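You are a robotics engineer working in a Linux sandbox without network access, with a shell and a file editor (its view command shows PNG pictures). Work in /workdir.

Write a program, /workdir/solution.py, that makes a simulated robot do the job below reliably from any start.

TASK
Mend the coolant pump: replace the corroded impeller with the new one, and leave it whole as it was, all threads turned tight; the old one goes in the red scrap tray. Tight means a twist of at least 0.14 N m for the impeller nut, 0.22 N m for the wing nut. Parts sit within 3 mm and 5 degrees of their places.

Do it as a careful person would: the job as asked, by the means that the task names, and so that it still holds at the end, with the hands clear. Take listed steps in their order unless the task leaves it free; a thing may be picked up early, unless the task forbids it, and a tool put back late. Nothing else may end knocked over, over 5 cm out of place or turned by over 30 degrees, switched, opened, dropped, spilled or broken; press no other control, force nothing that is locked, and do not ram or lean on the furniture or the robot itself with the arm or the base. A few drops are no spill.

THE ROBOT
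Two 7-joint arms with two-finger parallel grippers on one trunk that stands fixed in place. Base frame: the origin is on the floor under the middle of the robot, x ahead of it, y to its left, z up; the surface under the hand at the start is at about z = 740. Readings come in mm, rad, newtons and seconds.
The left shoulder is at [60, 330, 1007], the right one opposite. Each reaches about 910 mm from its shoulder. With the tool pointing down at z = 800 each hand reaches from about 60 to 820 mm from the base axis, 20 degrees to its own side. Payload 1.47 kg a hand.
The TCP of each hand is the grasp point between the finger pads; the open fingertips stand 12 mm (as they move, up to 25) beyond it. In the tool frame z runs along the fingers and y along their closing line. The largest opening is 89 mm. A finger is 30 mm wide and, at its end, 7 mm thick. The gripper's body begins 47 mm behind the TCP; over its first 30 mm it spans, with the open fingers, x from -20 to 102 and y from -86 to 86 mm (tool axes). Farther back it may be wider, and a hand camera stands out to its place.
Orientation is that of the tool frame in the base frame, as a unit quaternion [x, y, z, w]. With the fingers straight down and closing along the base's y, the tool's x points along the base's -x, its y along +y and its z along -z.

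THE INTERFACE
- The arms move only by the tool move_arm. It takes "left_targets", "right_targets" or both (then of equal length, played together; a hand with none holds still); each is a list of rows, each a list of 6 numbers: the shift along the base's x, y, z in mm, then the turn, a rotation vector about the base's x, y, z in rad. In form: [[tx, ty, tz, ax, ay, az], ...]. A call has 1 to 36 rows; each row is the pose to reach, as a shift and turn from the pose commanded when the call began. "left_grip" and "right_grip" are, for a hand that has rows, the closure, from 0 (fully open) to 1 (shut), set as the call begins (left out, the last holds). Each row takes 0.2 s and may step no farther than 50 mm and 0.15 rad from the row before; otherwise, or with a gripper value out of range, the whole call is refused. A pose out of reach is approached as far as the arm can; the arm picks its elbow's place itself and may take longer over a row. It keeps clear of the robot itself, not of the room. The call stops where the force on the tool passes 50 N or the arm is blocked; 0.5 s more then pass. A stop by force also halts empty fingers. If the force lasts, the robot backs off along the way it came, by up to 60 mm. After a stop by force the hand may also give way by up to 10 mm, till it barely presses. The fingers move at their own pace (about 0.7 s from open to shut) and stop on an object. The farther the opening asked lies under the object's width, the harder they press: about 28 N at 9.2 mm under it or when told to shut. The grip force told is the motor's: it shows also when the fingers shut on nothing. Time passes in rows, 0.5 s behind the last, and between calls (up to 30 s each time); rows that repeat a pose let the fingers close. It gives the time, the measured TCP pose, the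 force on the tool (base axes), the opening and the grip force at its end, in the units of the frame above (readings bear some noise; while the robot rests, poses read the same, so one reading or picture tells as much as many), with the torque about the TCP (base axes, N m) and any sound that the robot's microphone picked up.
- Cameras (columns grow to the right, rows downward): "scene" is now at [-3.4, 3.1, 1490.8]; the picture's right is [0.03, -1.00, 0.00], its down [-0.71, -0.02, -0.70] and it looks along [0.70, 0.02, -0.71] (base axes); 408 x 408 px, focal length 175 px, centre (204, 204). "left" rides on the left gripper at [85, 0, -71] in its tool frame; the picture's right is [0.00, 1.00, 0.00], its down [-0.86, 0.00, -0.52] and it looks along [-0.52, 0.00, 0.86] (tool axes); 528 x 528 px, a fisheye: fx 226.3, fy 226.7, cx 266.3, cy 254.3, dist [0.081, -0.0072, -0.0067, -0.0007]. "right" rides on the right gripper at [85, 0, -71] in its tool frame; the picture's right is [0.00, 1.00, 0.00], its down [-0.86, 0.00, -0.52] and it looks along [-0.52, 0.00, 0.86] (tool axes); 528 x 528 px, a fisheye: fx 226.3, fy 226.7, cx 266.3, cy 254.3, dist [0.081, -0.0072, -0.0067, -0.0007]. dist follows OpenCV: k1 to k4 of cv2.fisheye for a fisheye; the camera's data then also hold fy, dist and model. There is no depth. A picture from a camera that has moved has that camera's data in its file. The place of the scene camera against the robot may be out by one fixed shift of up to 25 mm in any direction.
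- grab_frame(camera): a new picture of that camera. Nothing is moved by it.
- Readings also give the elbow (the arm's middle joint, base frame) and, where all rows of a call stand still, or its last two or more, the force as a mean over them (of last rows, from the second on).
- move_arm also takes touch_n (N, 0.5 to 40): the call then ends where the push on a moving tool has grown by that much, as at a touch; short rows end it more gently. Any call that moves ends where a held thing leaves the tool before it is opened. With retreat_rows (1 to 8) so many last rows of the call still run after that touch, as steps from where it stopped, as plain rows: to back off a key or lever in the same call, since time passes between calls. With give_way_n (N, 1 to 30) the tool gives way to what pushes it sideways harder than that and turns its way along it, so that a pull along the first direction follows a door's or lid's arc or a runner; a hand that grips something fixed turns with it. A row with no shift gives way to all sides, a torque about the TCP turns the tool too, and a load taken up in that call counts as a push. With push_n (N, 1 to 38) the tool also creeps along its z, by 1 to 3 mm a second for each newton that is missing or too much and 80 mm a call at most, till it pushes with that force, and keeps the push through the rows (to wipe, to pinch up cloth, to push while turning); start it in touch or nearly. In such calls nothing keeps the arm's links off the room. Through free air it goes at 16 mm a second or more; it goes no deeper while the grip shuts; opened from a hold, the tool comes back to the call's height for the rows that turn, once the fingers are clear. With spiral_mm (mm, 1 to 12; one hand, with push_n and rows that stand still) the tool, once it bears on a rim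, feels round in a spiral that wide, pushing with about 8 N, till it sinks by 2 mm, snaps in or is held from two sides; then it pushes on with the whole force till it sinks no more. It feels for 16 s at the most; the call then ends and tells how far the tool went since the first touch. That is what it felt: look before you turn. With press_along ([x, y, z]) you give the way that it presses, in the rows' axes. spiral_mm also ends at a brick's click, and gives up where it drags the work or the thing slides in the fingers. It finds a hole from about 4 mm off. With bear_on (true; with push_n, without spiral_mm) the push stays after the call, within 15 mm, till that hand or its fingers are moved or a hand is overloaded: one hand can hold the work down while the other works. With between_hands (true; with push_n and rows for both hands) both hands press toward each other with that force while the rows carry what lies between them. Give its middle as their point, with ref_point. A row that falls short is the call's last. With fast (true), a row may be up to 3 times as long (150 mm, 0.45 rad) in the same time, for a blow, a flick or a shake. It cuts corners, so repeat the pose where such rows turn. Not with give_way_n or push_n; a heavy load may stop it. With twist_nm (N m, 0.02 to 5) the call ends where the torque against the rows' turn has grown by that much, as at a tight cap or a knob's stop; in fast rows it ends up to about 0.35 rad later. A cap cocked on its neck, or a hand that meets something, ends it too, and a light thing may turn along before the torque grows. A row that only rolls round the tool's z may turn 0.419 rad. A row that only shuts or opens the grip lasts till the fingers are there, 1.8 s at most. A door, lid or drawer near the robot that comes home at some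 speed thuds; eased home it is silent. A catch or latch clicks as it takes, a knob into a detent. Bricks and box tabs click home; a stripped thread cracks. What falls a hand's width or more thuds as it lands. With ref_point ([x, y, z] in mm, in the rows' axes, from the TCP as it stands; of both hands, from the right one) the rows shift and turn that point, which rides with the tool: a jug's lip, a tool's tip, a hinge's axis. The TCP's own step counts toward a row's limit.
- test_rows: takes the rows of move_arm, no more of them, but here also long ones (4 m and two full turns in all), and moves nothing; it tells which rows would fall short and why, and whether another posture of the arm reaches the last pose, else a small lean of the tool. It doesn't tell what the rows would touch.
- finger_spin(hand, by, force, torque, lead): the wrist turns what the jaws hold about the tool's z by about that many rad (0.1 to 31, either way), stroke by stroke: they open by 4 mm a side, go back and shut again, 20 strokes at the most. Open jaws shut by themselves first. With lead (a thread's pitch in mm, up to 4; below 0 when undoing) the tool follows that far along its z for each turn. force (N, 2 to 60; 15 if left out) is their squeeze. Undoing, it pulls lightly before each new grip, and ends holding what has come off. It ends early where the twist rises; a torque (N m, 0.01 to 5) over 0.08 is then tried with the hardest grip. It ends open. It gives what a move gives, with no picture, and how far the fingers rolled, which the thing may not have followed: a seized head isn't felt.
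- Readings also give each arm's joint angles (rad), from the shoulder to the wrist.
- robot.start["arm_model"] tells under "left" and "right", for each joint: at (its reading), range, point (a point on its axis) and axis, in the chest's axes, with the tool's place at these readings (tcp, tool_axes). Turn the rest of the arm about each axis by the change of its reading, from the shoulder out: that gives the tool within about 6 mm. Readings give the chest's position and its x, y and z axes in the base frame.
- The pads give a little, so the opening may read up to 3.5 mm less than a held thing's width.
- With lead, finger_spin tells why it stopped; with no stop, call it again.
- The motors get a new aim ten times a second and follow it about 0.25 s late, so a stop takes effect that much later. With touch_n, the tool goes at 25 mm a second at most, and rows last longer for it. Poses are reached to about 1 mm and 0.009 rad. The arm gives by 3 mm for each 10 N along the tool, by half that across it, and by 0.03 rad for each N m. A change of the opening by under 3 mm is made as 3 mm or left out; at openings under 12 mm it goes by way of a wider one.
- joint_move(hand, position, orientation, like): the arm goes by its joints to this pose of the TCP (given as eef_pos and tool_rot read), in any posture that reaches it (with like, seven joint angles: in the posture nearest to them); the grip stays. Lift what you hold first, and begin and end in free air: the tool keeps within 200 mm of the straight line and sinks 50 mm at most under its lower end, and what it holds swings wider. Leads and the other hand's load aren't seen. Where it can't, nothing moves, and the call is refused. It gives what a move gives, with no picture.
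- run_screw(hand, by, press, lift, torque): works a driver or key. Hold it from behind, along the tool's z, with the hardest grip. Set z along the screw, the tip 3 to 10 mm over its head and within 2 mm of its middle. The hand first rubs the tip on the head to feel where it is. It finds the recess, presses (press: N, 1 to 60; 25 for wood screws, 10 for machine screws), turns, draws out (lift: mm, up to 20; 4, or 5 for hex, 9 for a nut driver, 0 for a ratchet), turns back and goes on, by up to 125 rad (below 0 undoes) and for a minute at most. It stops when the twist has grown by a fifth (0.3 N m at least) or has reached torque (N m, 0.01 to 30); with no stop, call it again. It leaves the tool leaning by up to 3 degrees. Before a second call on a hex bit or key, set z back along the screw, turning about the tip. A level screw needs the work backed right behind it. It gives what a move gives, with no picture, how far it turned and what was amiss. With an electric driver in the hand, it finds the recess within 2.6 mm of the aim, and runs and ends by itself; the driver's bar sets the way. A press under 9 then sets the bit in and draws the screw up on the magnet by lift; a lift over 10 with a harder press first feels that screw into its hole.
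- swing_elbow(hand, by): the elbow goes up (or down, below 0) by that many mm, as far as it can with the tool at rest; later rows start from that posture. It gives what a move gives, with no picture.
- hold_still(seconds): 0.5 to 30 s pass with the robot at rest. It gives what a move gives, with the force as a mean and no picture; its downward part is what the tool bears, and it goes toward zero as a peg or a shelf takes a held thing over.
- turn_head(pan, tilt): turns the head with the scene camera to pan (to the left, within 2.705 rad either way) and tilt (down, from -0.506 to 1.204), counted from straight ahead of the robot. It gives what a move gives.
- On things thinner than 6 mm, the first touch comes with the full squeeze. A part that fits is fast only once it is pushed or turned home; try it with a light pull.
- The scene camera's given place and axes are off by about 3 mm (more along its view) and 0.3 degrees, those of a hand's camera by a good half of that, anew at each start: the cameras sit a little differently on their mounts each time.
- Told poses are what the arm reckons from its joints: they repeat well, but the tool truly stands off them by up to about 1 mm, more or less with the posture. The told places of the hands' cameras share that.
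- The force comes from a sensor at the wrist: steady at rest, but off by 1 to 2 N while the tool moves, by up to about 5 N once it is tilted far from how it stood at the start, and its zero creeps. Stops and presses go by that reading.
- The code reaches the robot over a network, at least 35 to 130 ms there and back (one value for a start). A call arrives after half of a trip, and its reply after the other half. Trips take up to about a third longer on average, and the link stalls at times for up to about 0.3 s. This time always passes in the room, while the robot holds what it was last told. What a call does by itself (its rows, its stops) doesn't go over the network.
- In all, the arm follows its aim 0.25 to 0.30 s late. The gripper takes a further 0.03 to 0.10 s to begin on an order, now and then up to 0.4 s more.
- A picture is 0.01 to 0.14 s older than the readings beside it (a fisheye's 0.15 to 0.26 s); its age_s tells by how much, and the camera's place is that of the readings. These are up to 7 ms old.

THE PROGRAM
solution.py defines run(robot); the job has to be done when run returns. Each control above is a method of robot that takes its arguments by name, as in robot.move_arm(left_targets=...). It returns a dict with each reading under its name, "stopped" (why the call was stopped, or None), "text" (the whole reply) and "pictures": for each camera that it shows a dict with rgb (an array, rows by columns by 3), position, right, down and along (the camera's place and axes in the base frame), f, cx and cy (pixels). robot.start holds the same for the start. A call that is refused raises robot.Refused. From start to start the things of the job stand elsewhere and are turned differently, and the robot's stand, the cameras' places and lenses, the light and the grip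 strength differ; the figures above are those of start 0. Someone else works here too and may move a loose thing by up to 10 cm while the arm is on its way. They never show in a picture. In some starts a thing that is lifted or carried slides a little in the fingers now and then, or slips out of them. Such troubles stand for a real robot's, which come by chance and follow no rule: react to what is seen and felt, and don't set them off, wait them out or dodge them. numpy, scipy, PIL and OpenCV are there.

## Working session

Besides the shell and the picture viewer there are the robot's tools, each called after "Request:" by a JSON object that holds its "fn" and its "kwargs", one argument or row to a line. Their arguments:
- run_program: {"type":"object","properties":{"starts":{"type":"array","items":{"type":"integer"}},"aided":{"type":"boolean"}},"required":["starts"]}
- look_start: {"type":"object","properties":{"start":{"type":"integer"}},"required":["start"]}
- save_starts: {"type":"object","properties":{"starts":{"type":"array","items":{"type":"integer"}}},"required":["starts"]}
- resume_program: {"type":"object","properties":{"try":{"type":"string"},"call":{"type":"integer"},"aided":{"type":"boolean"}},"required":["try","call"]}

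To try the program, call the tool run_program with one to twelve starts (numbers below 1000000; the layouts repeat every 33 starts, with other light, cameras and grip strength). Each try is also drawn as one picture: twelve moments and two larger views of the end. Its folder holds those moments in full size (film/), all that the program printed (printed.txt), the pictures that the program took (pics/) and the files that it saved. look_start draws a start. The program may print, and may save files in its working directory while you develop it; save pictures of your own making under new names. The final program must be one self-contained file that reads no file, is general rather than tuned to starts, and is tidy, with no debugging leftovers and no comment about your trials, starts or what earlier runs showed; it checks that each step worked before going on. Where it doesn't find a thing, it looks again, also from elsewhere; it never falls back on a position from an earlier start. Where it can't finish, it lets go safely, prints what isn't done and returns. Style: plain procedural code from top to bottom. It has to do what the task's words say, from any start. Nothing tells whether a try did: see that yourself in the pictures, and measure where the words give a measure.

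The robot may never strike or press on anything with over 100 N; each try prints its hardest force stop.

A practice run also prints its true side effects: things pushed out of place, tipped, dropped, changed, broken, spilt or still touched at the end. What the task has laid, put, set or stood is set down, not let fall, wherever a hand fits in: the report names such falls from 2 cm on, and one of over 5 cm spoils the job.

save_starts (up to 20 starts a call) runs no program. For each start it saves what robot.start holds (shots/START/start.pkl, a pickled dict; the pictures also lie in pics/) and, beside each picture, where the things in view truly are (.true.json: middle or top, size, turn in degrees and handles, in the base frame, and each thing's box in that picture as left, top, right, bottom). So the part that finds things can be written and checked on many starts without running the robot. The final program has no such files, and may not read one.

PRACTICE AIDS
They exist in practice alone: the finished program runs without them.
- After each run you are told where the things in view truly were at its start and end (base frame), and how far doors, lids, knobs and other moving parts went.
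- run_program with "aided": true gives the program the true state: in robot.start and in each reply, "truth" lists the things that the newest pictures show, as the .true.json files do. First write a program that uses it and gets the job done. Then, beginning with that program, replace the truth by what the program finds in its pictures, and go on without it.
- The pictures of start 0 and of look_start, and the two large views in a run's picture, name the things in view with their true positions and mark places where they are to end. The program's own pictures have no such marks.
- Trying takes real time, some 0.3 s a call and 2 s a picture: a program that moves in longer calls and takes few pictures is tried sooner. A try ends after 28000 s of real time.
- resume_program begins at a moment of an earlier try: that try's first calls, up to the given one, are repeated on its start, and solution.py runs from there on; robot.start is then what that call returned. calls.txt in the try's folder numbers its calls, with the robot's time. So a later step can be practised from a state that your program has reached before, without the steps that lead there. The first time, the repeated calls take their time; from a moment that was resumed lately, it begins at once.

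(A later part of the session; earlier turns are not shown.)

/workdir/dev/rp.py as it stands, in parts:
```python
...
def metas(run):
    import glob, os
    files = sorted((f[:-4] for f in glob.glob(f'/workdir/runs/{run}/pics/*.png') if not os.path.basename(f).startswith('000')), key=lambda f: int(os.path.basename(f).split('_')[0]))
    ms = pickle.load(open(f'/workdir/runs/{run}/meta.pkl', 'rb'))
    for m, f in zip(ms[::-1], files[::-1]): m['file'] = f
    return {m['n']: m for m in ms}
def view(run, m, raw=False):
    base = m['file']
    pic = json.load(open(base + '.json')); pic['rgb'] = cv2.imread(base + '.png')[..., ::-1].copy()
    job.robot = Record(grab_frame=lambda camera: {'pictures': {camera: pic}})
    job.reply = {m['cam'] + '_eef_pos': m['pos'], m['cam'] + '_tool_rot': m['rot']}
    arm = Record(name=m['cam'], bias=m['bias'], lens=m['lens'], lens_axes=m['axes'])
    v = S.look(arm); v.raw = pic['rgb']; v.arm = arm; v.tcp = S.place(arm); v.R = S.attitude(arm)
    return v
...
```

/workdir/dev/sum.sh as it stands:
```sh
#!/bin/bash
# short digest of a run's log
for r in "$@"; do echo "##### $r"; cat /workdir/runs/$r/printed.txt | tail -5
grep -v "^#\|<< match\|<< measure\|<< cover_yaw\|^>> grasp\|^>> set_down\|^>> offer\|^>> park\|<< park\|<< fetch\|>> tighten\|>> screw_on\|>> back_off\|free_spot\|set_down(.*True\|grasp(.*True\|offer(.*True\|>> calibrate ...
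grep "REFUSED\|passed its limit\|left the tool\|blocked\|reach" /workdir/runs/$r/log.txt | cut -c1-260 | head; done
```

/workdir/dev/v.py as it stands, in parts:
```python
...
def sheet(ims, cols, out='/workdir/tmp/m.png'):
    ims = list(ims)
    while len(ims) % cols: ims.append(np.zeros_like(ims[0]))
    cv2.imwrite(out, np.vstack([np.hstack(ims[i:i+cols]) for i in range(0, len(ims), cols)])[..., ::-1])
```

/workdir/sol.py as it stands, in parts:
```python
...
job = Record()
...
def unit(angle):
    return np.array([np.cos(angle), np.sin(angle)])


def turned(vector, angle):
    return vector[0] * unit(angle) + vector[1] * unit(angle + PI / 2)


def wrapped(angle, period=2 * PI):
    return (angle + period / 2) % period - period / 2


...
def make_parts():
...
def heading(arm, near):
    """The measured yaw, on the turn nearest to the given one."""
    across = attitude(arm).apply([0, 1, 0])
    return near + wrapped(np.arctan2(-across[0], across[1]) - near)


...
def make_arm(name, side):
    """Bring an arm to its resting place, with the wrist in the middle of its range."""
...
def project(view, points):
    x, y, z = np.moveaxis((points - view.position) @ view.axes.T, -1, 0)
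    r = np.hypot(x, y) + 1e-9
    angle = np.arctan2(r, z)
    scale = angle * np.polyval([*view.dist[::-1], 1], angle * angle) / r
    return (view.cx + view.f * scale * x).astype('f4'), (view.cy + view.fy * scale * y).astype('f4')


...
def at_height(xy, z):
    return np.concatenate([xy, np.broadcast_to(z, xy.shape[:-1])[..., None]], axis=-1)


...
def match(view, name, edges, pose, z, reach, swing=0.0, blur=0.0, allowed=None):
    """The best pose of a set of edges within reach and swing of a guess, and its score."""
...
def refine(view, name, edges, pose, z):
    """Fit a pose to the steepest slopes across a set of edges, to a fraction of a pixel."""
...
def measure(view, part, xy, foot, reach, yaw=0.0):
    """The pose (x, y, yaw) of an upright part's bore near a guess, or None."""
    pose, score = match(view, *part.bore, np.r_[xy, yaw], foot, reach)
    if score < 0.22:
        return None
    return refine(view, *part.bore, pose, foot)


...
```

```bash
cd /workdir && sed -n '/STEP 7/,$p' runs/024_start225/log.txt | grep -v "^#" | cut -c1-200 | head -90
```

```text
==== STEP 7 fit the new impeller (call 219, t429)
>> fetch (left new_impeller)
  << match() = ((596.05 -176.33 0.00) 0.00) orange
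  << inspect(new_impeller) = False (623.3 -179.3) T(557 -238 753) y-65.0 t0
>> search (new_impeller ())
  << match() = ((557.63 -236.93 0.00) 0.83) orange
  << spot(new_impeller) = True (557.6 -236.9) T(557 -238 753) y-65.0 t0
  << search(new_impeller) = None 
  << match() = ((558.00 -239.33 0.00) 0.97) orange
  << match() = ((558.67 -240.00 0.00) 0.60) bright
  << measure(new_impeller) = (558.66 -239.96 0.00) 
  << inspect(new_impeller) = True (558.7 -240.0) T(557 -238 753) y-65.0 t0
>> grasp (right new_impeller -3.1 0.0)
  << match() = ((559.30 -242.13 -0.00) 0.66) bright
  << measure(new_impeller) = (559.21 -242.26 -0.00) 
  << in_hand(right) = (-0.757 2.508 3.080) T(557 -240 753) y-65.0 t0
  << grasp(right new_impeller) = False 
  << match() = ((559.22 -244.03 0.00) 0.97) orange
  << match() = ((558.55 -242.03 0.00) 0.58) bright
  << measure(new_impeller) = (558.70 -242.08 0.00) 
  << inspect(new_impeller) = True (558.7 -242.1) T(557 -240 753) y-65.0 t0
>> grasp (right new_impeller -3.1 0.0)
  << match() = ((560.00 -243.73 0.00) 0.64) bright
  << measure(new_impeller) = (559.82 -243.83 0.00) 
  << in_hand(right) = (-0.661 2.481 3.080) T(557 -241 753) y-65.0 t0
  << grasp(right new_impeller) = False 
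  << match() = ((558.70 -244.30 0.00) 0.98) orange
  << match() = ((559.36 -243.97 0.00) 0.58) bright
  << measure(new_impeller) = (559.29 -243.92 0.00) 
  << inspect(new_impeller) = True (559.3 -243.9) T(557 -241 753) y-65.0 t0
>> grasp (right new_impeller -3.1 0.0)
  << match() = ((560.00 -246.03 0.00) 0.64) bright
  << measure(new_impeller) = (559.96 -246.07 0.00) 
  << in_hand(right) = (-0.808 2.426 3.080) T(557 -244 753) y-65.0 t0
  << grasp(right new_impeller) = False 
  << match() = ((558.37 -246.33 0.00) 0.97) orange
  << match() = ((559.03 -246.33 0.00) 0.57) bright
  << measure(new_impeller) = (559.04 -246.38 0.00) 
  << inspect(new_impeller) = True (559.0 -246.4) T(557 -244 753) y-65.0 t0
>> grasp (right new_impeller -3.1 0.0)
  << match() = ((560.43 -249.03 0.00) 0.63) bright
  << measure(new_impeller) = (560.32 -249.10 0.00) 
  << in_hand(right) = (-1.065 2.474 3.080) T(557 -247 753) y-65.0 t0
  << grasp(right new_impeller) = False 
  << match() = ((559.23 -247.12 0.00) 0.98) orange
  << match() = ((558.89 -249.12 0.00) 0.61) bright
  << measure(new_impeller) = (559.07 -249.05 -0.00) 
  << inspect(new_impeller) = True (559.1 -249.0) T(557 -247 753) y-65.0 t0
>> grasp (right new_impeller -3.1 0.0)
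  << match() = ((560.07 -251.63 0.00) 0.69) bright
  << measure(new_impeller) = (560.07 -251.58 0.00) 
  << in_hand(right) = (-1.522 2.387 3.080) T(557 -249 753) y-65.0 t0
  << grasp(right new_impeller) = False 
  << match() = ((559.07 -252.38 0.00) 0.96) orange
  << match() = ((559.40 -251.72 0.00) 0.60) bright
  << measure(new_impeller) = (559.41 -251.74 -0.00) 
  << inspect(new_impeller) = True (559.4 -251.7) T(557 -249 753) y-65.0 t0
>> grasp (right new_impeller -3.1 0.0)
  << match() = ((560.33 -254.13 0.00) 0.65) bright
  << measure(new_impeller) = (560.25 -254.16 0.00) 
  << in_hand(right) = (-1.098 2.440 3.080) T(558 -252 753) y-65.0 t0
  << grasp(right new_impeller) = False 
  << match() = ((559.22 -255.45 0.00) 0.99) orange
  << match() = ((559.22 -254.11 0.00) 0.60) bright
  << measure(new_impeller) = (559.45 -254.16 0.00) 
  << inspect(new_impeller) = True (559.4 -254.2) T(558 -252 753) y-65.0 t0
>> grasp (right new_impeller -3.1 0.0)
  << match() = ((560.70 -256.43 0.00) 0.69) bright
  << measure(new_impeller) = (560.58 -256.30 0.00) 
  << in_hand(right) = (-1.734 2.320 3.080) T(558 -254 753) y-65.0 t0
  << grasp(right new_impeller) = False 
  << match() = ((559.45 -256.94 0.00) 0.97) orange
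  << match() = ((559.78 -256.27 0.00) 0.60) bright
  << measure(new_impeller) = (559.72 -256.36 0.00) 
  << inspect(new_impeller) = True (559.7 -256.4) T(558 -254 753) y-65.0 t0
>> grasp (right new_impeller -3.1 0.0)
  << match() = ((560.87 -258.23 0.00) 0.70) bright
  << measure(new_impeller) = (561.00 -258.12 0.00) 
  << in_hand(right) = (-1.653 2.331 3.080) T(558 -256 753) y-65.0 t0
  << grasp(right new_impeller) = False 
  << match() = ((559.35 -258.77 0.00) 0.97) orange
  << match() = ((560.02 -258.44 0.00) 0.59) bright
  << measure(new_impeller) = (559.91 -258.49 0.00) 
  << inspect(new_impeller) = True (559.9 -258.5) T(558 -256 753) y-65.0 t0
>> grasp (right new_impeller -3.1 0.0)
  << match() = ((560.73 -260.93 0.00) 0.65) bright
  << measure(new_impeller) = (560.63 -260.85 0.00) 
  << in_hand(right) = (-1.080 2.319 3.080) T(558 -258 753) y-65.0 t0
  << grasp(right new_impeller) = False 
  << match() = ((561.02 -259.04 0.00) 0.98) orange
```

```bash
cd /workdir && grep -n " r n\| r j\|joint_move\|STEP\|fetch (" runs/024_start213/log.txt | cut -c1-260 | head -70; grep -n "#35[5-9]" -A0 runs/024_start213/log.txt | cut -c1-400
```

```text
1:==== STEP 0 find the pump, the new impeller and the tray (call 0, t0)
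4:#3 t8 r n1 p(329.7 -380.4 1029.5) y3.14 l0.004 F(0.3 0.1 -0.2) M(-0.01 0.05 0.01) g88.8 j70.1  
5:#4 t9 r n2 G89 p(329.7 -379.9 1030.4) y-3.14 l0.004 F(0.3 -0.1 -0.3) M(0.01 0.05 0.00) g88.8 j70.1  
56:==== STEP 1 take off the first wing nut (call 24, t33)
114:==== STEP 2 take off the second wing nut (call 74, t136)
173:==== STEP 3 take off the cover (call 125, t241)
194:==== STEP 4 take off the impeller nut (call 140, t263)
252:==== STEP 5 pull the corroded impeller (call 190, t365)
267:==== STEP 6 put it in the scrap tray (call 204, t393)
291:==== STEP 7 fit the new impeller (call 220, t411)
292:>> fetch (left new_impeller)
294:#222 t417 r n11 G36 p(330.7 -379.5 1030.2) y-1.90 l0.428 F(0.4 0.2 -0.2) M(-0.01 0.05 0.03) g36.1 j7-1.1  
295:#223 t421 r n14 p(771.3 -74.4 900.9) y-1.91 l0.430 F(0.5 0.2 0.1) M(-0.03 0.08 0.03) g36.1 j7-0.8  
296:#224 t423 r n3 p(771.2 -73.7 826.0) y-1.91 l0.430 F(0.6 0.1 -0.2) M(0.00 0.08 0.04) g36.1 j7-0.9  
297:#225 t424 r n2 p(771.1 -74.0 823.6) y-1.91 l0.430 F(0.6 0.2 -0.2) M(-0.02 0.08 0.05) g36.1 j7-0.9  
304:#227 t425 r n1 p(767.3 -72.9 823.5) y-1.91 l0.430 F(0.4 0.0 -0.1) M(0.00 0.07 0.04) g36.1 j7-0.8  
305:#228 t427 r n8 to4 p(767.2 -73.4 784.3) y-1.91 l0.430 F(0.7 0.1 0.0) M(-0.01 0.10 0.06) g36.1 j7-0.9  
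306:#229 t428 r n1 G0 p(767.0 -73.3 784.2) y-1.91 l0.423 F(0.3 0.3 -0.1) M(-0.01 0.07 0.05) g18.9 j7-0.9  
311:#230 t430 r n3 p(766.3 -72.8 898.2) y-1.91 l0.419 F(0.3 0.4 -2.3) M(0.00 0.04 0.03) g18.9 j7-0.8  
312:#231 t432 r n11 p(568.1 173.6 899.3) y-1.91 l0.428 F(0.8 0.3 -0.9) M(-0.04 0.11 0.04) g18.9 j70.1  right hand out of reach, approached as far as the arm can: row 9 (row 9: joint 1 at its end (1 is at the shoulder); short by 12.0 mm and 0.0 rad)
313:#232 t433 r n3 p(568.0 173.1 823.3) y-1.91 l0.428 F(0.5 0.2 -1.2) M(-0.02 0.07 0.04) g18.9 j70.1  
314:#233 t434 r n4 p(564.5 178.1 823.4) y-1.91 l0.427 F(0.3 0.1 -1.4) M(0.00 0.05 0.03) g18.9 j70.1  right hand out of reach, approached as far as the arm can: row 1 (row 1: joint 1 at its end (1 is at the shoulder); short by 21.0 mm and 0.0 rad)
315:#234 t436 r n7 to4 p(563.9 179.0 791.6) y-1.91 l0.428 F(0.5 0.3 -1.4) M(-0.04 0.08 0.04) g18.9 j70.1  
316:#235 t438 r n10 to3 p(563.9 178.3 783.7) y-1.91 l0.430 F(0.8 0.6 0.3) M(-0.04 0.04 0.04) g18.9 j70.1 STOP:stopped in row 6 (right hand): the force on the tool changed 
317:#236 t439 r n1 G36 p(563.9 178.3 783.7) y-1.91 l0.430 F(0.6 0.2 -0.1) M(-0.02 0.08 0.03) g36.1 j70.1  
318:#237 t440 r n2 p(564.2 177.9 823.8) y-1.91 l0.427 F(0.7 0.2 0.1) M(-0.04 0.11 0.04) g36.1 j70.1  
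321:#238 t442 r n2 p(564.9 177.5 860.9) y-1.91 l0.430 F(0.6 0.3 0.1) M(-0.04 0.09 0.04) g36.1 j70.1  right hand out of reach, approached as far as the arm can: row 2 (row 2: joint 1 at its end (1 is at the shoulder); short by 38.0 mm and 0.0 rad)
322:#239 t446 r n17 p(379.2 -442.3 992.0) y-1.91 l0.431 F(0.6 0.2 0.2) M(-0.04 0.09 0.04) g36.1 j7-0.7  
323:#240 t447 r n4 p(380.1 -442.8 991.6) y-1.91 l0.003 F(0.8 0.2 -0.1) M(-0.02 0.11 0.01) g36.1 j7-0.6  
383:==== STEP 8 tighten the impeller nut (call 276, t494)
384:>> fetch (left impeller_nut)
469:==== STEP 9 fit the cover (call 341, t602)
470:>> fetch (left cover)
514:==== STEP 10 tighten one wing nut (call 359, t628)
515:>> fetch (left second_wing_nut)
540:>> fetch (left second_wing_nut)
556:#380 t654 r n5 G50 p(380.1 -442.3 991.4) y-0.36 l0.006 F(0.7 -0.3 -0.6) M(0.06 0.12 0.02) g49.9 j7-2.0  
557:#381 t657 r n13 p(588.6 2.5 861.5) y-0.37 l0.008 F(1.1 -0.5 -0.4) M(0.05 0.16 0.02) g49.9 j7-1.6  
558:#382 t658 r n4 p(588.2 12.3 809.4) y-0.37 l0.039 F(-0.5 -1.5 3.0) M(0.03 0.04 0.00) g65.1 j7-1.6 STOP:stopped in row 4 (right hand): the force on the tool passed  
559:#383 t660 r n3 p(588.1 12.2 898.2) y-0.36 l0.034 F(0.8 -0.5 -0.4) M(0.07 0.12 0.02) g61.6 j7-1.6  
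560:#384 t663 r n13 p(330.1 -379.8 1028.8) y-0.36 l0.038 F(0.6 -0.1 0.0) M(0.01 0.11 0.02) g61.2 j7-1.8  
506:#355 t618 l n4 to4 p(634.6 0.6 880.5) y-3.14 l0.007 F(0.2 -0.4 -2.2) M(0.07 0.02 0.03) g36.1 j70.2  
--
509:#356 t621 l n20 to5 p(634.3 0.1 869.2) y-3.14 l0.006 F(-0.2 -0.6 -1.6) M(0.08 0.07 0.06) g36.1 j70.2 STOP:stopped in row 11 (left hand): the force on the tool changed 
510:#357 t626 l n3 pu9 sp4 p(633.1 0.4 857.3) y-3.14 l0.016 F(0.6 -0.7 -2.1) M(0.07 -0.04 0.07) g36.1 j70.2 STOP:stopped in row 3 (left hand): it sank and bears again, or is the left tool went since the first touch: [-1.5, 0.7, -0.1]
511:#358 t628 l n1 G56 p(633.2 0.3 857.5) y-3.14 l0.016 F(0.0 -0.2 -0.5) M(0.05 -0.02 0.03) g55.9 j70.2  
--
513:#359 t628 l n2 p(632.9 0.8 900.4) y-3.14 l0.016 F(-0.1 -0.9 -1.1) M(0.15 -0.03 0.04) g55.9 j70.2  
```

```bash
cd /workdir && dev/sum.sh 024_start217 024_start209 024_start211 024_start224 024_start207 | grep -v "==== STEP\|tighten(.*True\|screw_on(.*True\|tray_place\|>> fetch\|back_off.*= 12.00" | cut -c1-200
```

```text
##### 024_start217
The pump is mended and the corroded impeller lies in the scrap tray.
  << spot(cover) = True (685.7 50.2) T(685 50 837) y-90.0 t0
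  << spot_tray() = True (773.1 279.9) A13718 [770.0, 280.0, 744.0]
  << spot(new_impeller) = True (518.9 46.8) T(515 45 753) y8.0 t0
  << calibrate(left) = None pump (684.75 49.78) 4.7107 lens (83.35 0.91 -74.09) bias (0.00 0.00 0.00)
  << calibrate(right) = None pump (684.75 49.78) 4.7107 lens (85.86 1.29 -72.27) bias (0.97 1.05 0.00)
  << inspect(corroded_impeller) = False (424.7 209.8) T(475 236 753) y-95.0 t0
>> search (corroded_impeller ())
  << spot(corroded_impeller) = True (475.6 236.4) T(475 236 753) y-95.0 t0
  << search(corroded_impeller) = None 
  << inspect(corroded_impeller) = True (474.6 236.1) T(475 236 753) y-95.0 t0
  << spot_tray() = True (768.9 280.7) A15240 [770.0, 280.0, 744.0]
  << spot_tray() = True (770.6 280.0) A14982 [770.0, 280.0, 744.0]
  << lies_in_tray() = True 
  << inspect(new_impeller) = True (514.4 44.7) T(515 45 753) y8.0 t0
  << in_hand(left) = (-0.414 0.136 -3.080) T(515 45 753) y8.0 t0
  << in_hand(left) = (-0.231 0.092 -3.080) T(684 51 873) y101.0 t0
  << press_on(left new_impeller) = True 
  << inspect(impeller_nut) = True (445.5 109.7) T(445 110 747) y-90.0 t0
  << in_hand(left) = (-0.057 0.136 3.250) T(447 109 747) y-90.0 t0
  << in_hand(left) = (0.600 0.166 3.250) T(686 50 879) y93.0 t1
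  << inspect(cover) = True (566.1 289.2) T(566 290 758) y-90.0 t0
  << in_hand(left) = (0.779 0.368 1.576) T(566 289 758) y-90.0 t0
  << in_hand(left) = (-0.026 0.632 1.573) T(684 50 881) y-90.0 t0
  << put_on(left cover) = True 
  << inspect(first_wing_nut) = True (544.5 151.1) T(545 151 750) y-96.0 t0 T(546 -50 750) y-84.0 t0
  << in_hand(left) = (1.545 0.375 0.800) T(544 150 750) y-113.0 t1 T(546 -50 750) y-84.0 t0
  << in_hand(left) = (1.667 0.308 0.800) T(684 110 884) y-70.0 t1 T(546 -50 750) y-84.0 t0
  << inspect(second_wing_nut) = True (544.9 -50.0) T(685 110 836) y-53.0 t0 T(546 -50 750) y-84.0 t0
  << in_hand(right) = (1.053 0.097 0.000) T(685 110 836) y-53.0 t0 T(545 -50 750) y-84.0 t0
  << in_hand(right) = (1.091 0.096 0.000) T(685 110 836) y-53.0 t0 T(685 -11 882) y-102.0 t0
  << spot_tray() = True (770.5 281.1) A15182 [770.0, 280.0, 744.0]
  << lies_in_tray() = True 
##### 024_start209
The pump is mended and the corroded impeller lies in the scrap tray.
  << spot(cover) = True (585.5 47.2) T(585 50 837) y-90.0 t0
  << spot_tray() = True (670.1 276.7) A15734 [670.0, 280.0, 744.0]
  << spot(new_impeller) = True (742.1 -124.3) T(743 -124 753) y-89.0 t0
  << calibrate(left) = None pump (585.31 49.62) -1.5695 lens (84.64 -1.59 -73.73) bias (0.00 0.00 0.60)
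  << spot_tray() = True (669.7 280.1) A14436 [670.0, 280.0, 744.0]
  << spot_tray() = True (669.5 280.2) A14772 [670.0, 280.0, 744.0]
  << lies_in_tray() = True 
  << inspect(new_impeller) = True (744.7 -122.0) T(743 -124 753) y-89.0 t0
  << inspect(new_impeller) = True (465.5 286.7) T(465 287 753) y-104.0 t0
  << in_hand(left) = (0.972 0.040 -3.340) T(465 287 753) y-104.0 t0
  << in_hand(left) = (1.052 0.013 -3.340) T(584 51 873) y-11.0 t0
  << press_on(left new_impeller) = True 
  << inspect(impeller_nut) = True (385.2 190.1) T(385 191 747) y-92.0 t0
  << in_hand(left) = (-0.797 0.168 0.000) T(385 191 747) y-92.0 t0
  << in_hand(left) = (-0.796 0.143 0.000) T(585 51 880) y-96.0 t0
  << inspect(cover) = True (384.5 -30.7) T(385 -30 758) y-90.0 t0
  << in_hand(left) = (0.688 0.485 -4.716) T(385 -30 758) y-90.0 t0
  << in_hand(left) = (1.430 0.250 -4.718) T(585 50 880) y-90.0 t0
  << put_on(left cover) = True 
  << inspect(second_wing_nut) = True (486.0 190.0) T(425 110 750) y-96.0 t0 T(486 190 750) y-96.0 t0
  << in_hand(left) = (-0.594 0.240 0.800) T(425 110 750) y-96.0 t0 T(486 190 750) y-112.0 t0
  << in_hand(left) = (-0.586 0.170 0.800) T(425 110 750) y-96.0 t0 T(585 -11 883) y-70.0 t0
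  << inspect(first_wing_nut) = True (424.9 109.6) T(425 110 750) y-96.0 t0
  << in_hand(left) = (-0.237 0.551 3.542) T(425 110 750) y-96.0 t0
  << in_hand(left) = (0.207 0.052 3.542) T(585 110 884) y104.0 t0 T(585 -10 836) y-55.0 t0
  << spot_tray() = True (669.4 280.0) A14962 [670.0, 280.0, 744.0]
  << lies_in_tray() = True 
##### 024_start211
The pump is mended and the corroded impeller lies in the scrap tray.
  << spot(cover) = True (634.5 -99.3) T(635 -100 837) y-90.0 t0
  << spot_tray() = True (608.5 25.4) A14900 [609.0, 26.0, 744.0]
  << spot(new_impeller) = True (780.9 -112.6) T(783 -113 753) y46.0 t0
  << calibrate(right) = None pump (634.95 -100.27) -1.5716 lens (82.84 -0.47 -68.18) bias (0.00 0.00 -0.10)
  << spot_tray() = True (607.4 22.2) A13934 [609.0, 26.0, 744.0]
  << spot_tray() = True (608.4 24.3) A15308 [609.0, 26.0, 744.0]
  << lies_in_tray() = True 
  << inspect(new_impeller) = True (782.3 -113.9) T(783 -113 753) y46.0 t0
  << inspect(new_impeller) = True (553.6 -340.6) T(554 -340 753) y46.0 t0
  << in_hand(right) = (0.847 0.228 2.690) T(555 -341 753) y46.0 t0
  << in_hand(right) = (0.866 0.198 2.690) T(635 -100 874) y110.0 t0
  << press_on(right new_impeller) = True 
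  << inspect(impeller_nut) = True (436.1 -80.6) T(436 -80 747) y-96.0 t0
  << in_hand(right) = (0.911 0.195 0.000) T(436 -80 747) y-96.0 t0
  << in_hand(right) = (0.843 0.141 0.000) T(635 -100 879) y-99.0 t0
  << inspect(cover) = True (394.0 -280.2) T(395 -280 758) y-90.0 t0
  << in_hand(right) = (-0.364 0.247 1.564) T(395 -281 758) y-90.0 t0
  << in_hand(right) = (0.860 0.376 1.566) T(635 -100 881) y-90.0 t0
  << put_on(right cover) = True 
  << inspect(second_wing_nut) = True (535.7 -240.7) T(475 -159 750) y-96.0 t0 T(536 -240 750) y-58.0 t0
  << in_hand(right) = (-1.038 0.494 3.142) T(475 -159 750) y-96.0 t0 T(536 -240 750) y-58.0 t0
  << in_hand(right) = (0.198 0.186 3.142) T(475 -159 750) y-96.0 t0 T(636 -160 883) y81.0 t0
  << inspect(first_wing_nut) = True (475.3 -159.8) T(475 -159 750) y-96.0 t0 T(635 -160 836) y98.0 t0
  << in_hand(right) = (-0.233 0.165 0.000) T(475 -159 750) y-96.0 t0 T(635 -160 836) y98.0 t0
  << in_hand(right) = (-0.179 0.156 0.000) T(635 -40 883) y-99.0 t0 T(635 -160 836) y98.0 t0
  << spot_tray() = True (608.4 24.8) A15266 [609.0, 26.0, 744.0]
  << lies_in_tray() = True 
##### 024_start224
The pump is mended and the corroded impeller lies in the scrap tray.
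  << spot(cover) = True (637.7 -99.2) T(635 -100 837) y-90.0 t0
  << spot_tray() = True (726.1 133.8) A15562 [720.0, 130.0, 744.0]
  << spot(new_impeller) = True (739.1 -18.0) T(737 -19 753) y29.0 t0
  << calibrate(right) = None pump (635.35 -100.22) -1.5709 lens (84.71 0.20 -69.03) bias (0.00 0.00 0.10)
  << inspect(corroded_impeller) = True (554.2 80.6) T(555 80 753) y-71.0 t0
  << spot_tray() = True (718.8 129.7) A13192 [720.0, 130.0, 744.0]
  << spot_tray() = True (721.9 130.3) A15226 [720.0, 130.0, 744.0]
  << lies_in_tray() = True 
  << inspect(new_impeller) = True (736.4 -19.6) T(737 -19 753) y29.0 t0
  << inspect(new_impeller) = True (515.8 -340.7) T(516 -340 753) y30.0 t0
  << in_hand(right) = (0.745 0.135 2.430) T(516 -340 753) y30.0 t0
  << in_hand(right) = (0.762 0.067 2.430) T(635 -100 874) y79.0 t0
  << press_on(right new_impeller) = True 
  << inspect(impeller_nut) = True (435.0 -240.2) T(435 -241 747) y-90.0 t0
  << in_hand(right) = (0.349 0.151 3.250) T(435 -241 747) y-90.0 t1
  << in_hand(right) = (0.365 0.203 3.250) T(635 -99 879) y93.0 t1
  << inspect(cover) = True (435.9 -19.7) T(436 -20 758) y-90.0 t0
  << in_hand(right) = (1.166 0.173 1.570) T(436 -19 758) y-90.0 t0
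  << in_hand(right) = (1.134 0.236 1.567) T(635 -100 880) y-90.0 t0
  << put_on(right cover) = True 
  << inspect(second_wing_nut) = True (535.4 -238.3) T(476 -160 750) y-99.0 t0 T(535 -238 750) y-59.0 t0
  << in_hand(right) = (-0.548 0.301 3.142) T(476 -160 750) y-99.0 t0 T(535 -238 750) y-59.0 t0
  << in_hand(right) = (0.816 -0.057 3.142) T(476 -160 750) y-99.0 t0 T(635 -160 883) y81.0 t0
  << inspect(first_wing_nut) = True (475.8 -159.7) T(476 -160 750) y-99.0 t0 T(635 -160 836) y96.0 t0
  << in_hand(right) = (0.436 0.088 0.000) T(476 -160 750) y-99.0 t0 T(635 -160 836) y96.0 t0
  << in_hand(right) = (0.461 0.011 0.000) T(635 -40 883) y-102.0 t0 T(635 -160 836) y96.0 t0
  << spot_tray() = True (721.8 130.7) A15240 [720.0, 130.0, 744.0]
  << lies_in_tray() = True 
##### 024_start207
The pump is mended and the corroded impeller lies in the scrap tray.
  << spot(cover) = True (585.5 0.1) T(585 0 837) y-90.0 t0
  << spot_tray() = True (722.5 -82.9) A14568 [722.0, -81.0, 744.0]
  << spot(new_impeller) = True (508.4 94.2) T(508 96 753) y-113.0 t0
  << calibrate(left) = None pump (584.59 -0.11) 4.7126 lens (84.20 0.15 -70.27) bias (0.00 0.00 -0.10)
  << inspect(corroded_impeller) = True (504.0 -181.7) T(505 -181 753) y-93.0 t0
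  << spot_tray() = True (721.4 -78.6) A13618 [722.0, -81.0, 744.0]
  << spot_tray() = True (722.4 -81.2) A15328 [722.0, -81.0, 744.0]
  << lies_in_tray() = True 
  << inspect(new_impeller) = True (507.6 94.9) T(508 96 753) y-113.0 t0
  << in_hand(left) = (0.398 0.048 -5.030) T(508 96 753) y-113.0 t0
  << in_hand(left) = (0.406 0.045 -5.030) T(585 1 874) y-131.0 t0
  << press_on(left new_impeller) = True 
  << inspect(impeller_nut) = False (324.6 99.9) T(246 110 747) y-92.0 t0
>> search (impeller_nut ())
  << spot(impeller_nut) = True (242.9 110.2) T(245 110 747) y-92.0 t0
  << search(impeller_nut) = None 
  << inspect(impeller_nut) = True (244.6 110.5) T(245 110 747) y-92.0 t0
  << in_hand(left) = (0.880 0.133 1.690) T(245 110 747) y-92.0 t0
  << in_hand(left) = (0.775 0.130 1.690) T(585 0 878) y1.0 t0
  << inspect(cover) = True (384.5 -81.2) T(385 -81 758) y-90.0 t0
  << in_hand(left) = (-0.590 0.158 1.574) T(385 -82 758) y-90.0 t0
  << in_hand(left) = (0.053 0.530 1.571) T(585 0 880) y-89.0 t0
  << put_on(left cover) = True 
  << inspect(second_wing_nut) = True (424.3 158.6) T(405 60 750) y-97.0 t0 T(425 159 750) y-95.0 t0
  << in_hand(left) = (-0.030 -0.736 2.342) T(405 60 750) y-97.0 t0 T(425 158 750) y-50.0 t0
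  << in_hand(left) = (0.178 -0.068 2.342) T(405 60 750) y-97.0 t0 T(585 -60 883) y81.0 t0
  << inspect(first_wing_nut) = True (404.8 59.1) T(405 60 750) y-97.0 t0 T(585 -60 836) y93.0 t0
  << in_hand(left) = (-0.678 0.043 0.400) T(405 60 750) y-97.0 t0 T(585 -60 836) y93.0 t0
  << in_hand(left) = (-0.641 0.024 0.400) T(585 61 883) y-77.0 t0 T(585 -60 836) y93.0 t0
  << spot_tray() = True (721.5 -81.8) A15066 [722.0, -81.0, 744.0]
  << lies_in_tray() = True 
```

```bash
cd /workdir/dev && grep -l "test_rows" *.py; grep -h -i -m3 "fall short\|falls short\|reach" ../runs/00[4-9]*/printed.txt ../runs/01*/printed.txt | cut -c1-400 | head -8; cat > c6.py <<'E'
from rp import *
import glob
S.make_parts(); parts = {p.name: p for p in job.parts}
ims = []
for run in ('024_start213', '024_start211', '024_start217', '024_start209'):
    for n, m in metas(run).items():
        if m['held'] == 'cover' and 'in_hand' in m['who']:
            v = view(run, m); part = job.cover; tcp = v.tcp; yaw = S.heading(v.arm, 0)
            X, Y = np.meshgrid(np.linspace(-80, 80, 641), np.linspace(-45, 35, 321))
            xy = tcp[:2] + Y[..., None] * S.unit(yaw) + X[..., None] * S.unit(yaw + np.pi / 2)
            im = cv2.remap(v.raw, *S.project(v, S.at_height(xy, tcp[2] - part.grip + 7)), cv2.INTER_CUBIC)
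            cv2.putText(im, '%s %d z%.0f' % (run[-3:], n, tcp[2]), (3, 14), 0, 0.5, (255, 255, 0), 1)
            ims.append(im)
sheet(ims, 2)
E
python3 c6.py
```

```text
     ['right hand out of reach, approached as far as the arm can: row 2 (row 2: joint 7 at its end (1 is at the shoulder); short by 0.0 mm and 0.175 rad)']
```

View /workdir/tmp/m.png

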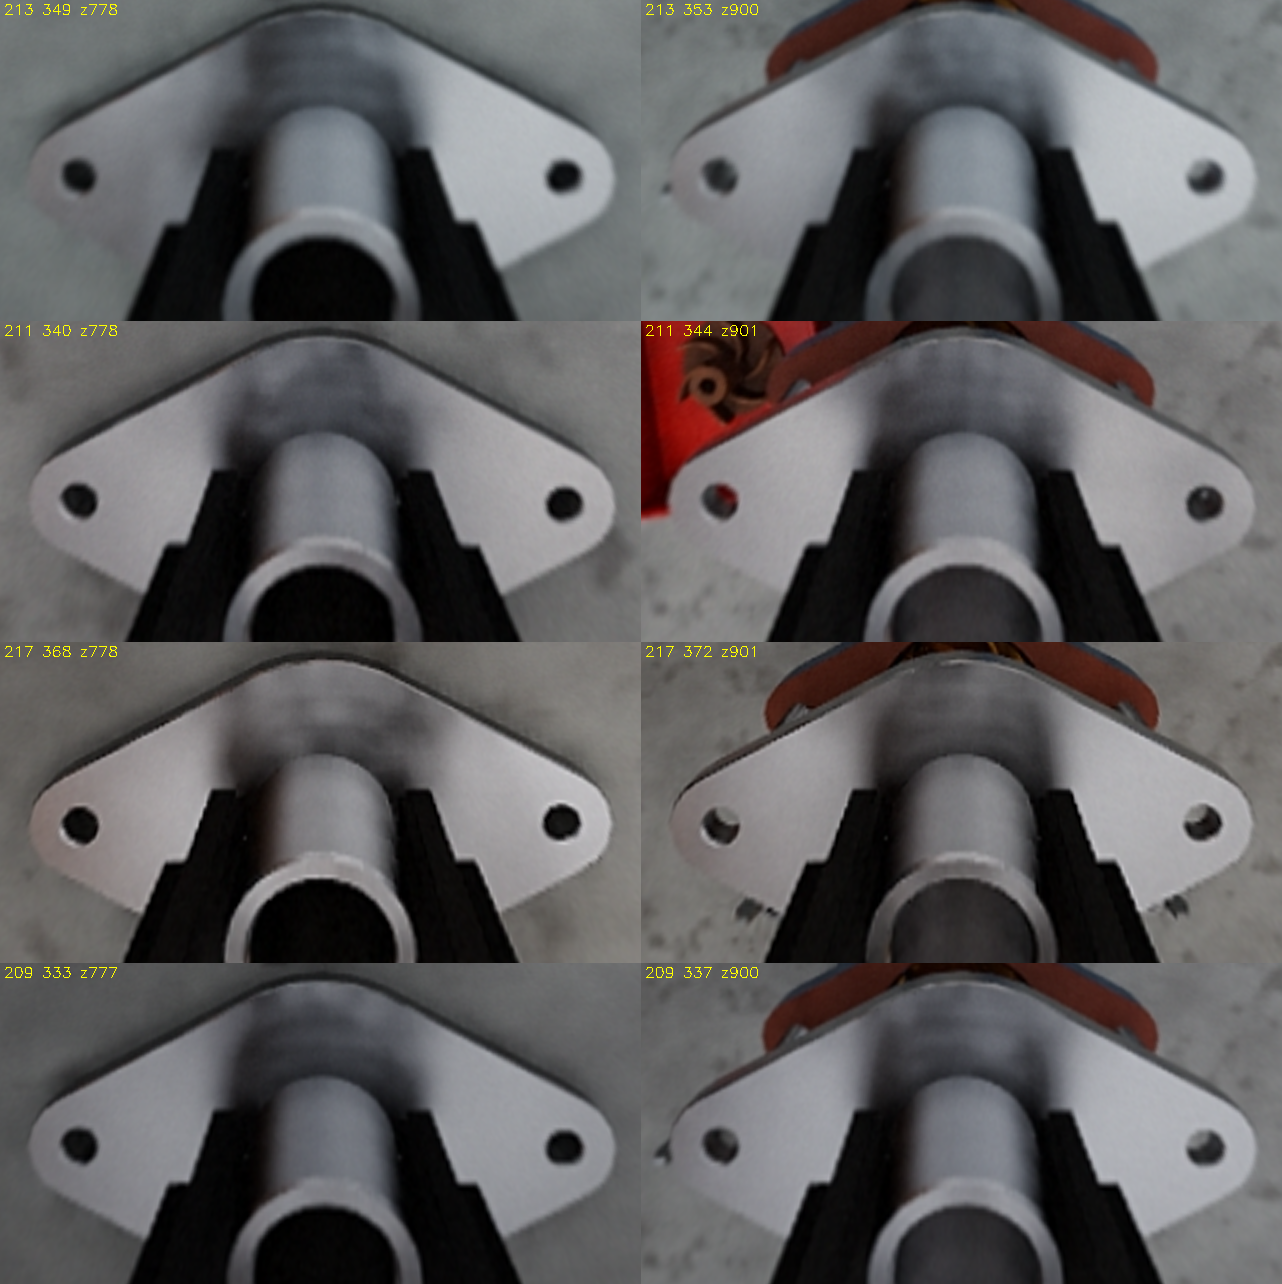

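```bash
cd /workdir/dev && cat > c7.py <<'E'
from rp import *
import glob, os, re
S.make_parts(); part = job.cover
for run in sorted(os.path.basename(r) for r in glob.glob('/workdir/runs/02[34]_*')):
    log = open(f'/workdir/runs/{run}/log.txt').read()
    home = re.findall(r'back_off\(\w+ impeller_nut\) = \S+ home \((\S+) (\S+)\)', log)
    end = re.findall(r'G56 p\((\S+) (\S+) \S+\).*\n  << put_on', log)
    for n, m in metas(run).items():
        if m['held'] == 'cover' and 'in_hand' in m['who']:
            v = view(run, m); tcp = v.tcp; yaw = S.heading(v.arm, 0); foot = tcp[2] - part.grip
            p = S.measure(v, part, tcp[:2], foot, 7, yaw + np.pi / 2)
            res = ['%5.2f %5.2f' % tuple(S.turned(p[:2] - tcp[:2], -yaw))]
            H = S.COVER_HOLES
            for e in (H, H[H[:, 4] < 0.25]):
                q, _ = S.match(v, 'pale', e, p, foot, 0, 0.15); q, sc = S.match(v, 'pale', e, q, foot, 2, 0.03)
                q = S.refine(v, 'pale', e, q, foot)
                res.append('%5.2f %5.2f %6.3f s%.2f' % (*S.turned(q[:2] - tcp[:2], -yaw), S.wrapped(q[2] - yaw - np.pi / 2, np.pi), sc))
            if tcp[2] > 850 and end: res.append('seated %5.2f %5.2f' % tuple(S.turned(np.array(home[0], float) - np.array(end[0], float) + m['bias'][:2], -yaw)))
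            print(run[-3:], n, '%3.0f' % tcp[2], ' | '.join(res))
E
python3 c7.py
```

```text
169 358 778  0.26  0.60 |  0.49  0.01  0.002 s0.45 |  0.22  0.10  0.003 s0.51
169 362 900  0.29  0.59 |  0.46  0.21 -0.002 s0.31 |  0.44  0.13 -0.000 s0.37 | seated  0.18  0.42
172 366 778 -0.82 -0.04 | -0.08  0.17 -0.008 s0.60 | -0.30  0.23 -0.009 s0.65
172 370 900 -0.78 -0.09 | -0.25  0.24 -0.010 s0.36 | -0.27  0.24 -0.009 s0.45 | seated -0.17 -0.02
207 347 778 -0.59  0.16 |  0.04  0.27  0.003 s0.56 | -0.50  0.40  0.000 s0.63
207 352 900  0.05  0.53 | -0.08  0.38 -0.000 s0.35 | -0.33  0.40  0.001 s0.45 | seated -0.28  0.01
209 333 777  0.69  0.49 |  0.81  0.31 -0.003 s0.57 |  0.26  0.50 -0.003 s0.62
209 337 900  1.43  0.25 |  0.80  0.74 -0.005 s0.39 |  0.46  0.89 -0.006 s0.46 | seated  0.17  0.45
211 340 778 -0.36  0.25 |  0.38  0.47 -0.007 s0.53 | -0.38  0.56 -0.007 s0.59
211 344 901  0.86  0.38 |  0.41  0.20 -0.005 s0.43 | -0.42  0.40 -0.006 s0.46 | seated -0.27  0.29
213 349 778 -0.20  0.36 | -0.91  0.23 -0.001 s0.41 | -1.72  0.38 -0.001 s0.51
213 353 900 -0.12  0.27 | -1.06  0.58 -0.001 s0.29 | -1.49  0.70 -0.002 s0.35 | seated -1.88  0.48
217 368 778  0.78  0.37 |  0.32  0.22  0.005 s0.69 |  0.25  0.27  0.005 s0.71
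217 372 901 -0.03  0.63 |  0.21  0.21  0.003 s0.41 |  0.13  0.24  0.003 s0.52 | seated  0.15  0.73
224 356 778  1.17  0.17 |  0.54  0.17 -0.001 s0.49 |  0.26  0.30 -0.002 s0.53
224 360 900  1.13  0.24 |  0.40  0.28 -0.004 s0.33 |  0.27  0.33 -0.002 s0.41 | seated  0.54  0.13
```

```bash
cd /workdir && cat > dev/t2.py <<'E'
def run(robot):
    job.robot, job.reply = robot, robot.start
    job.active = None
    make_parts()
    job.arms = [make_arm('left', 1), make_arm('right', -1)]
    for rows in ([[100, 0, 0, 0, 0, 0], [100, 100, -100, 0, 0, 1.5]], [[600, 0, 0, 0, 0, 0], [100, 0, 0, 0, 0, 0]],
                 [[0, 0, 0, 0, 0, 2], [0, 0, 0, 0, 0, 4]], [[240, 620, -130, 0, 0, 0], [240, 620, -250, 0, 0, 0], [240, 620, -130, 0, 0, 0]],
                 [[0, 0, 0, 0, 0, -2], [0, 0, 0, 0, 0, 2.28]]):
        r = robot.test_rows(right_targets=rows)
        print({k: v for k, v in r.items() if k != 'truth'})
E
cat sol.py dev/t2.py > solution.py
```

```text
(no output)
```

Request:
{"fn": "run_program", "kwargs": {
  "starts": [213]
}}

```text
start 213: the program ran to its end; ended at 10 s after 9 calls; force stops 0; side effects: none; picture: runs/025_start213/film.png
truly, at the start (base frame, mm): new impeller middle [770.0, -76.0, 753.0], turned -56.0 degrees; pump cover middle [635.0, 0.0, 837.0], turned -90.0 degrees; wing nut middle [635.0, 60.0, 836.0], turned -90.0 degrees; wing nut middle [635.0, -60.0, 836.0], turned -90.0 degrees; red scrap tray top [720.0, 230.0, 744.0], turned -90.0 degrees
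truly, at the end (base frame, mm): new impeller middle [770.0, -76.0, 753.0], turned -56.0 degrees; pump cover middle [635.0, 0.0, 837.0], turned -90.0 degrees; wing nut middle [635.0, 60.0, 836.0], turned -90.0 degrees; wing nut middle [635.0, -60.0, 836.0], turned -90.0 degrees; red scrap tray top [720.0, 230.0, 744.0], turned -90.0 degrees
{'stopped': None, 'text': 'every row is in reach', 'every row is in reach': '', 'pictures': {}}
{'stopped': None, 'text': 'right hand would fall short: row 1, 2 (row 1: the arm is stretched; short by 205.0 mm and 0.0 rad; another posture of the arm reaches the last pose)', 'right hand would fall short': 'row 1, 2 (row 1: the arm is stretched; short by 205.0 mm and 0.0 rad; another posture of the arm reaches the last pose)', 'pictures': {}}
{'stopped': None, 'text': 'every row is in reach', 'every row is in reach': '', 'pictures': {}}
{'stopped': None, 'text': 'right hand would fall short: row 1, 2, 3 (row 1: the arm is stretched; short by 64.0 mm and 0.0 rad; no clear posture reaches the last pose from here; it does with the tool turned by [0.367, -0.367, 0.0] rad about the base axes)', 'right hand would fall short': 'row 1, 2, 3 (row 1: the arm is stretched; short by 64.0 mm and 0.0 rad; no clear posture reaches the last pose from here; it does with the tool turned by [0.367, -0.367, 0.0] rad about the base axes)', 'pictures': {}}
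{'stopped': None, 'text': 'every row is in reach', 'every row is in reach': '', 'pictures': {}}
```

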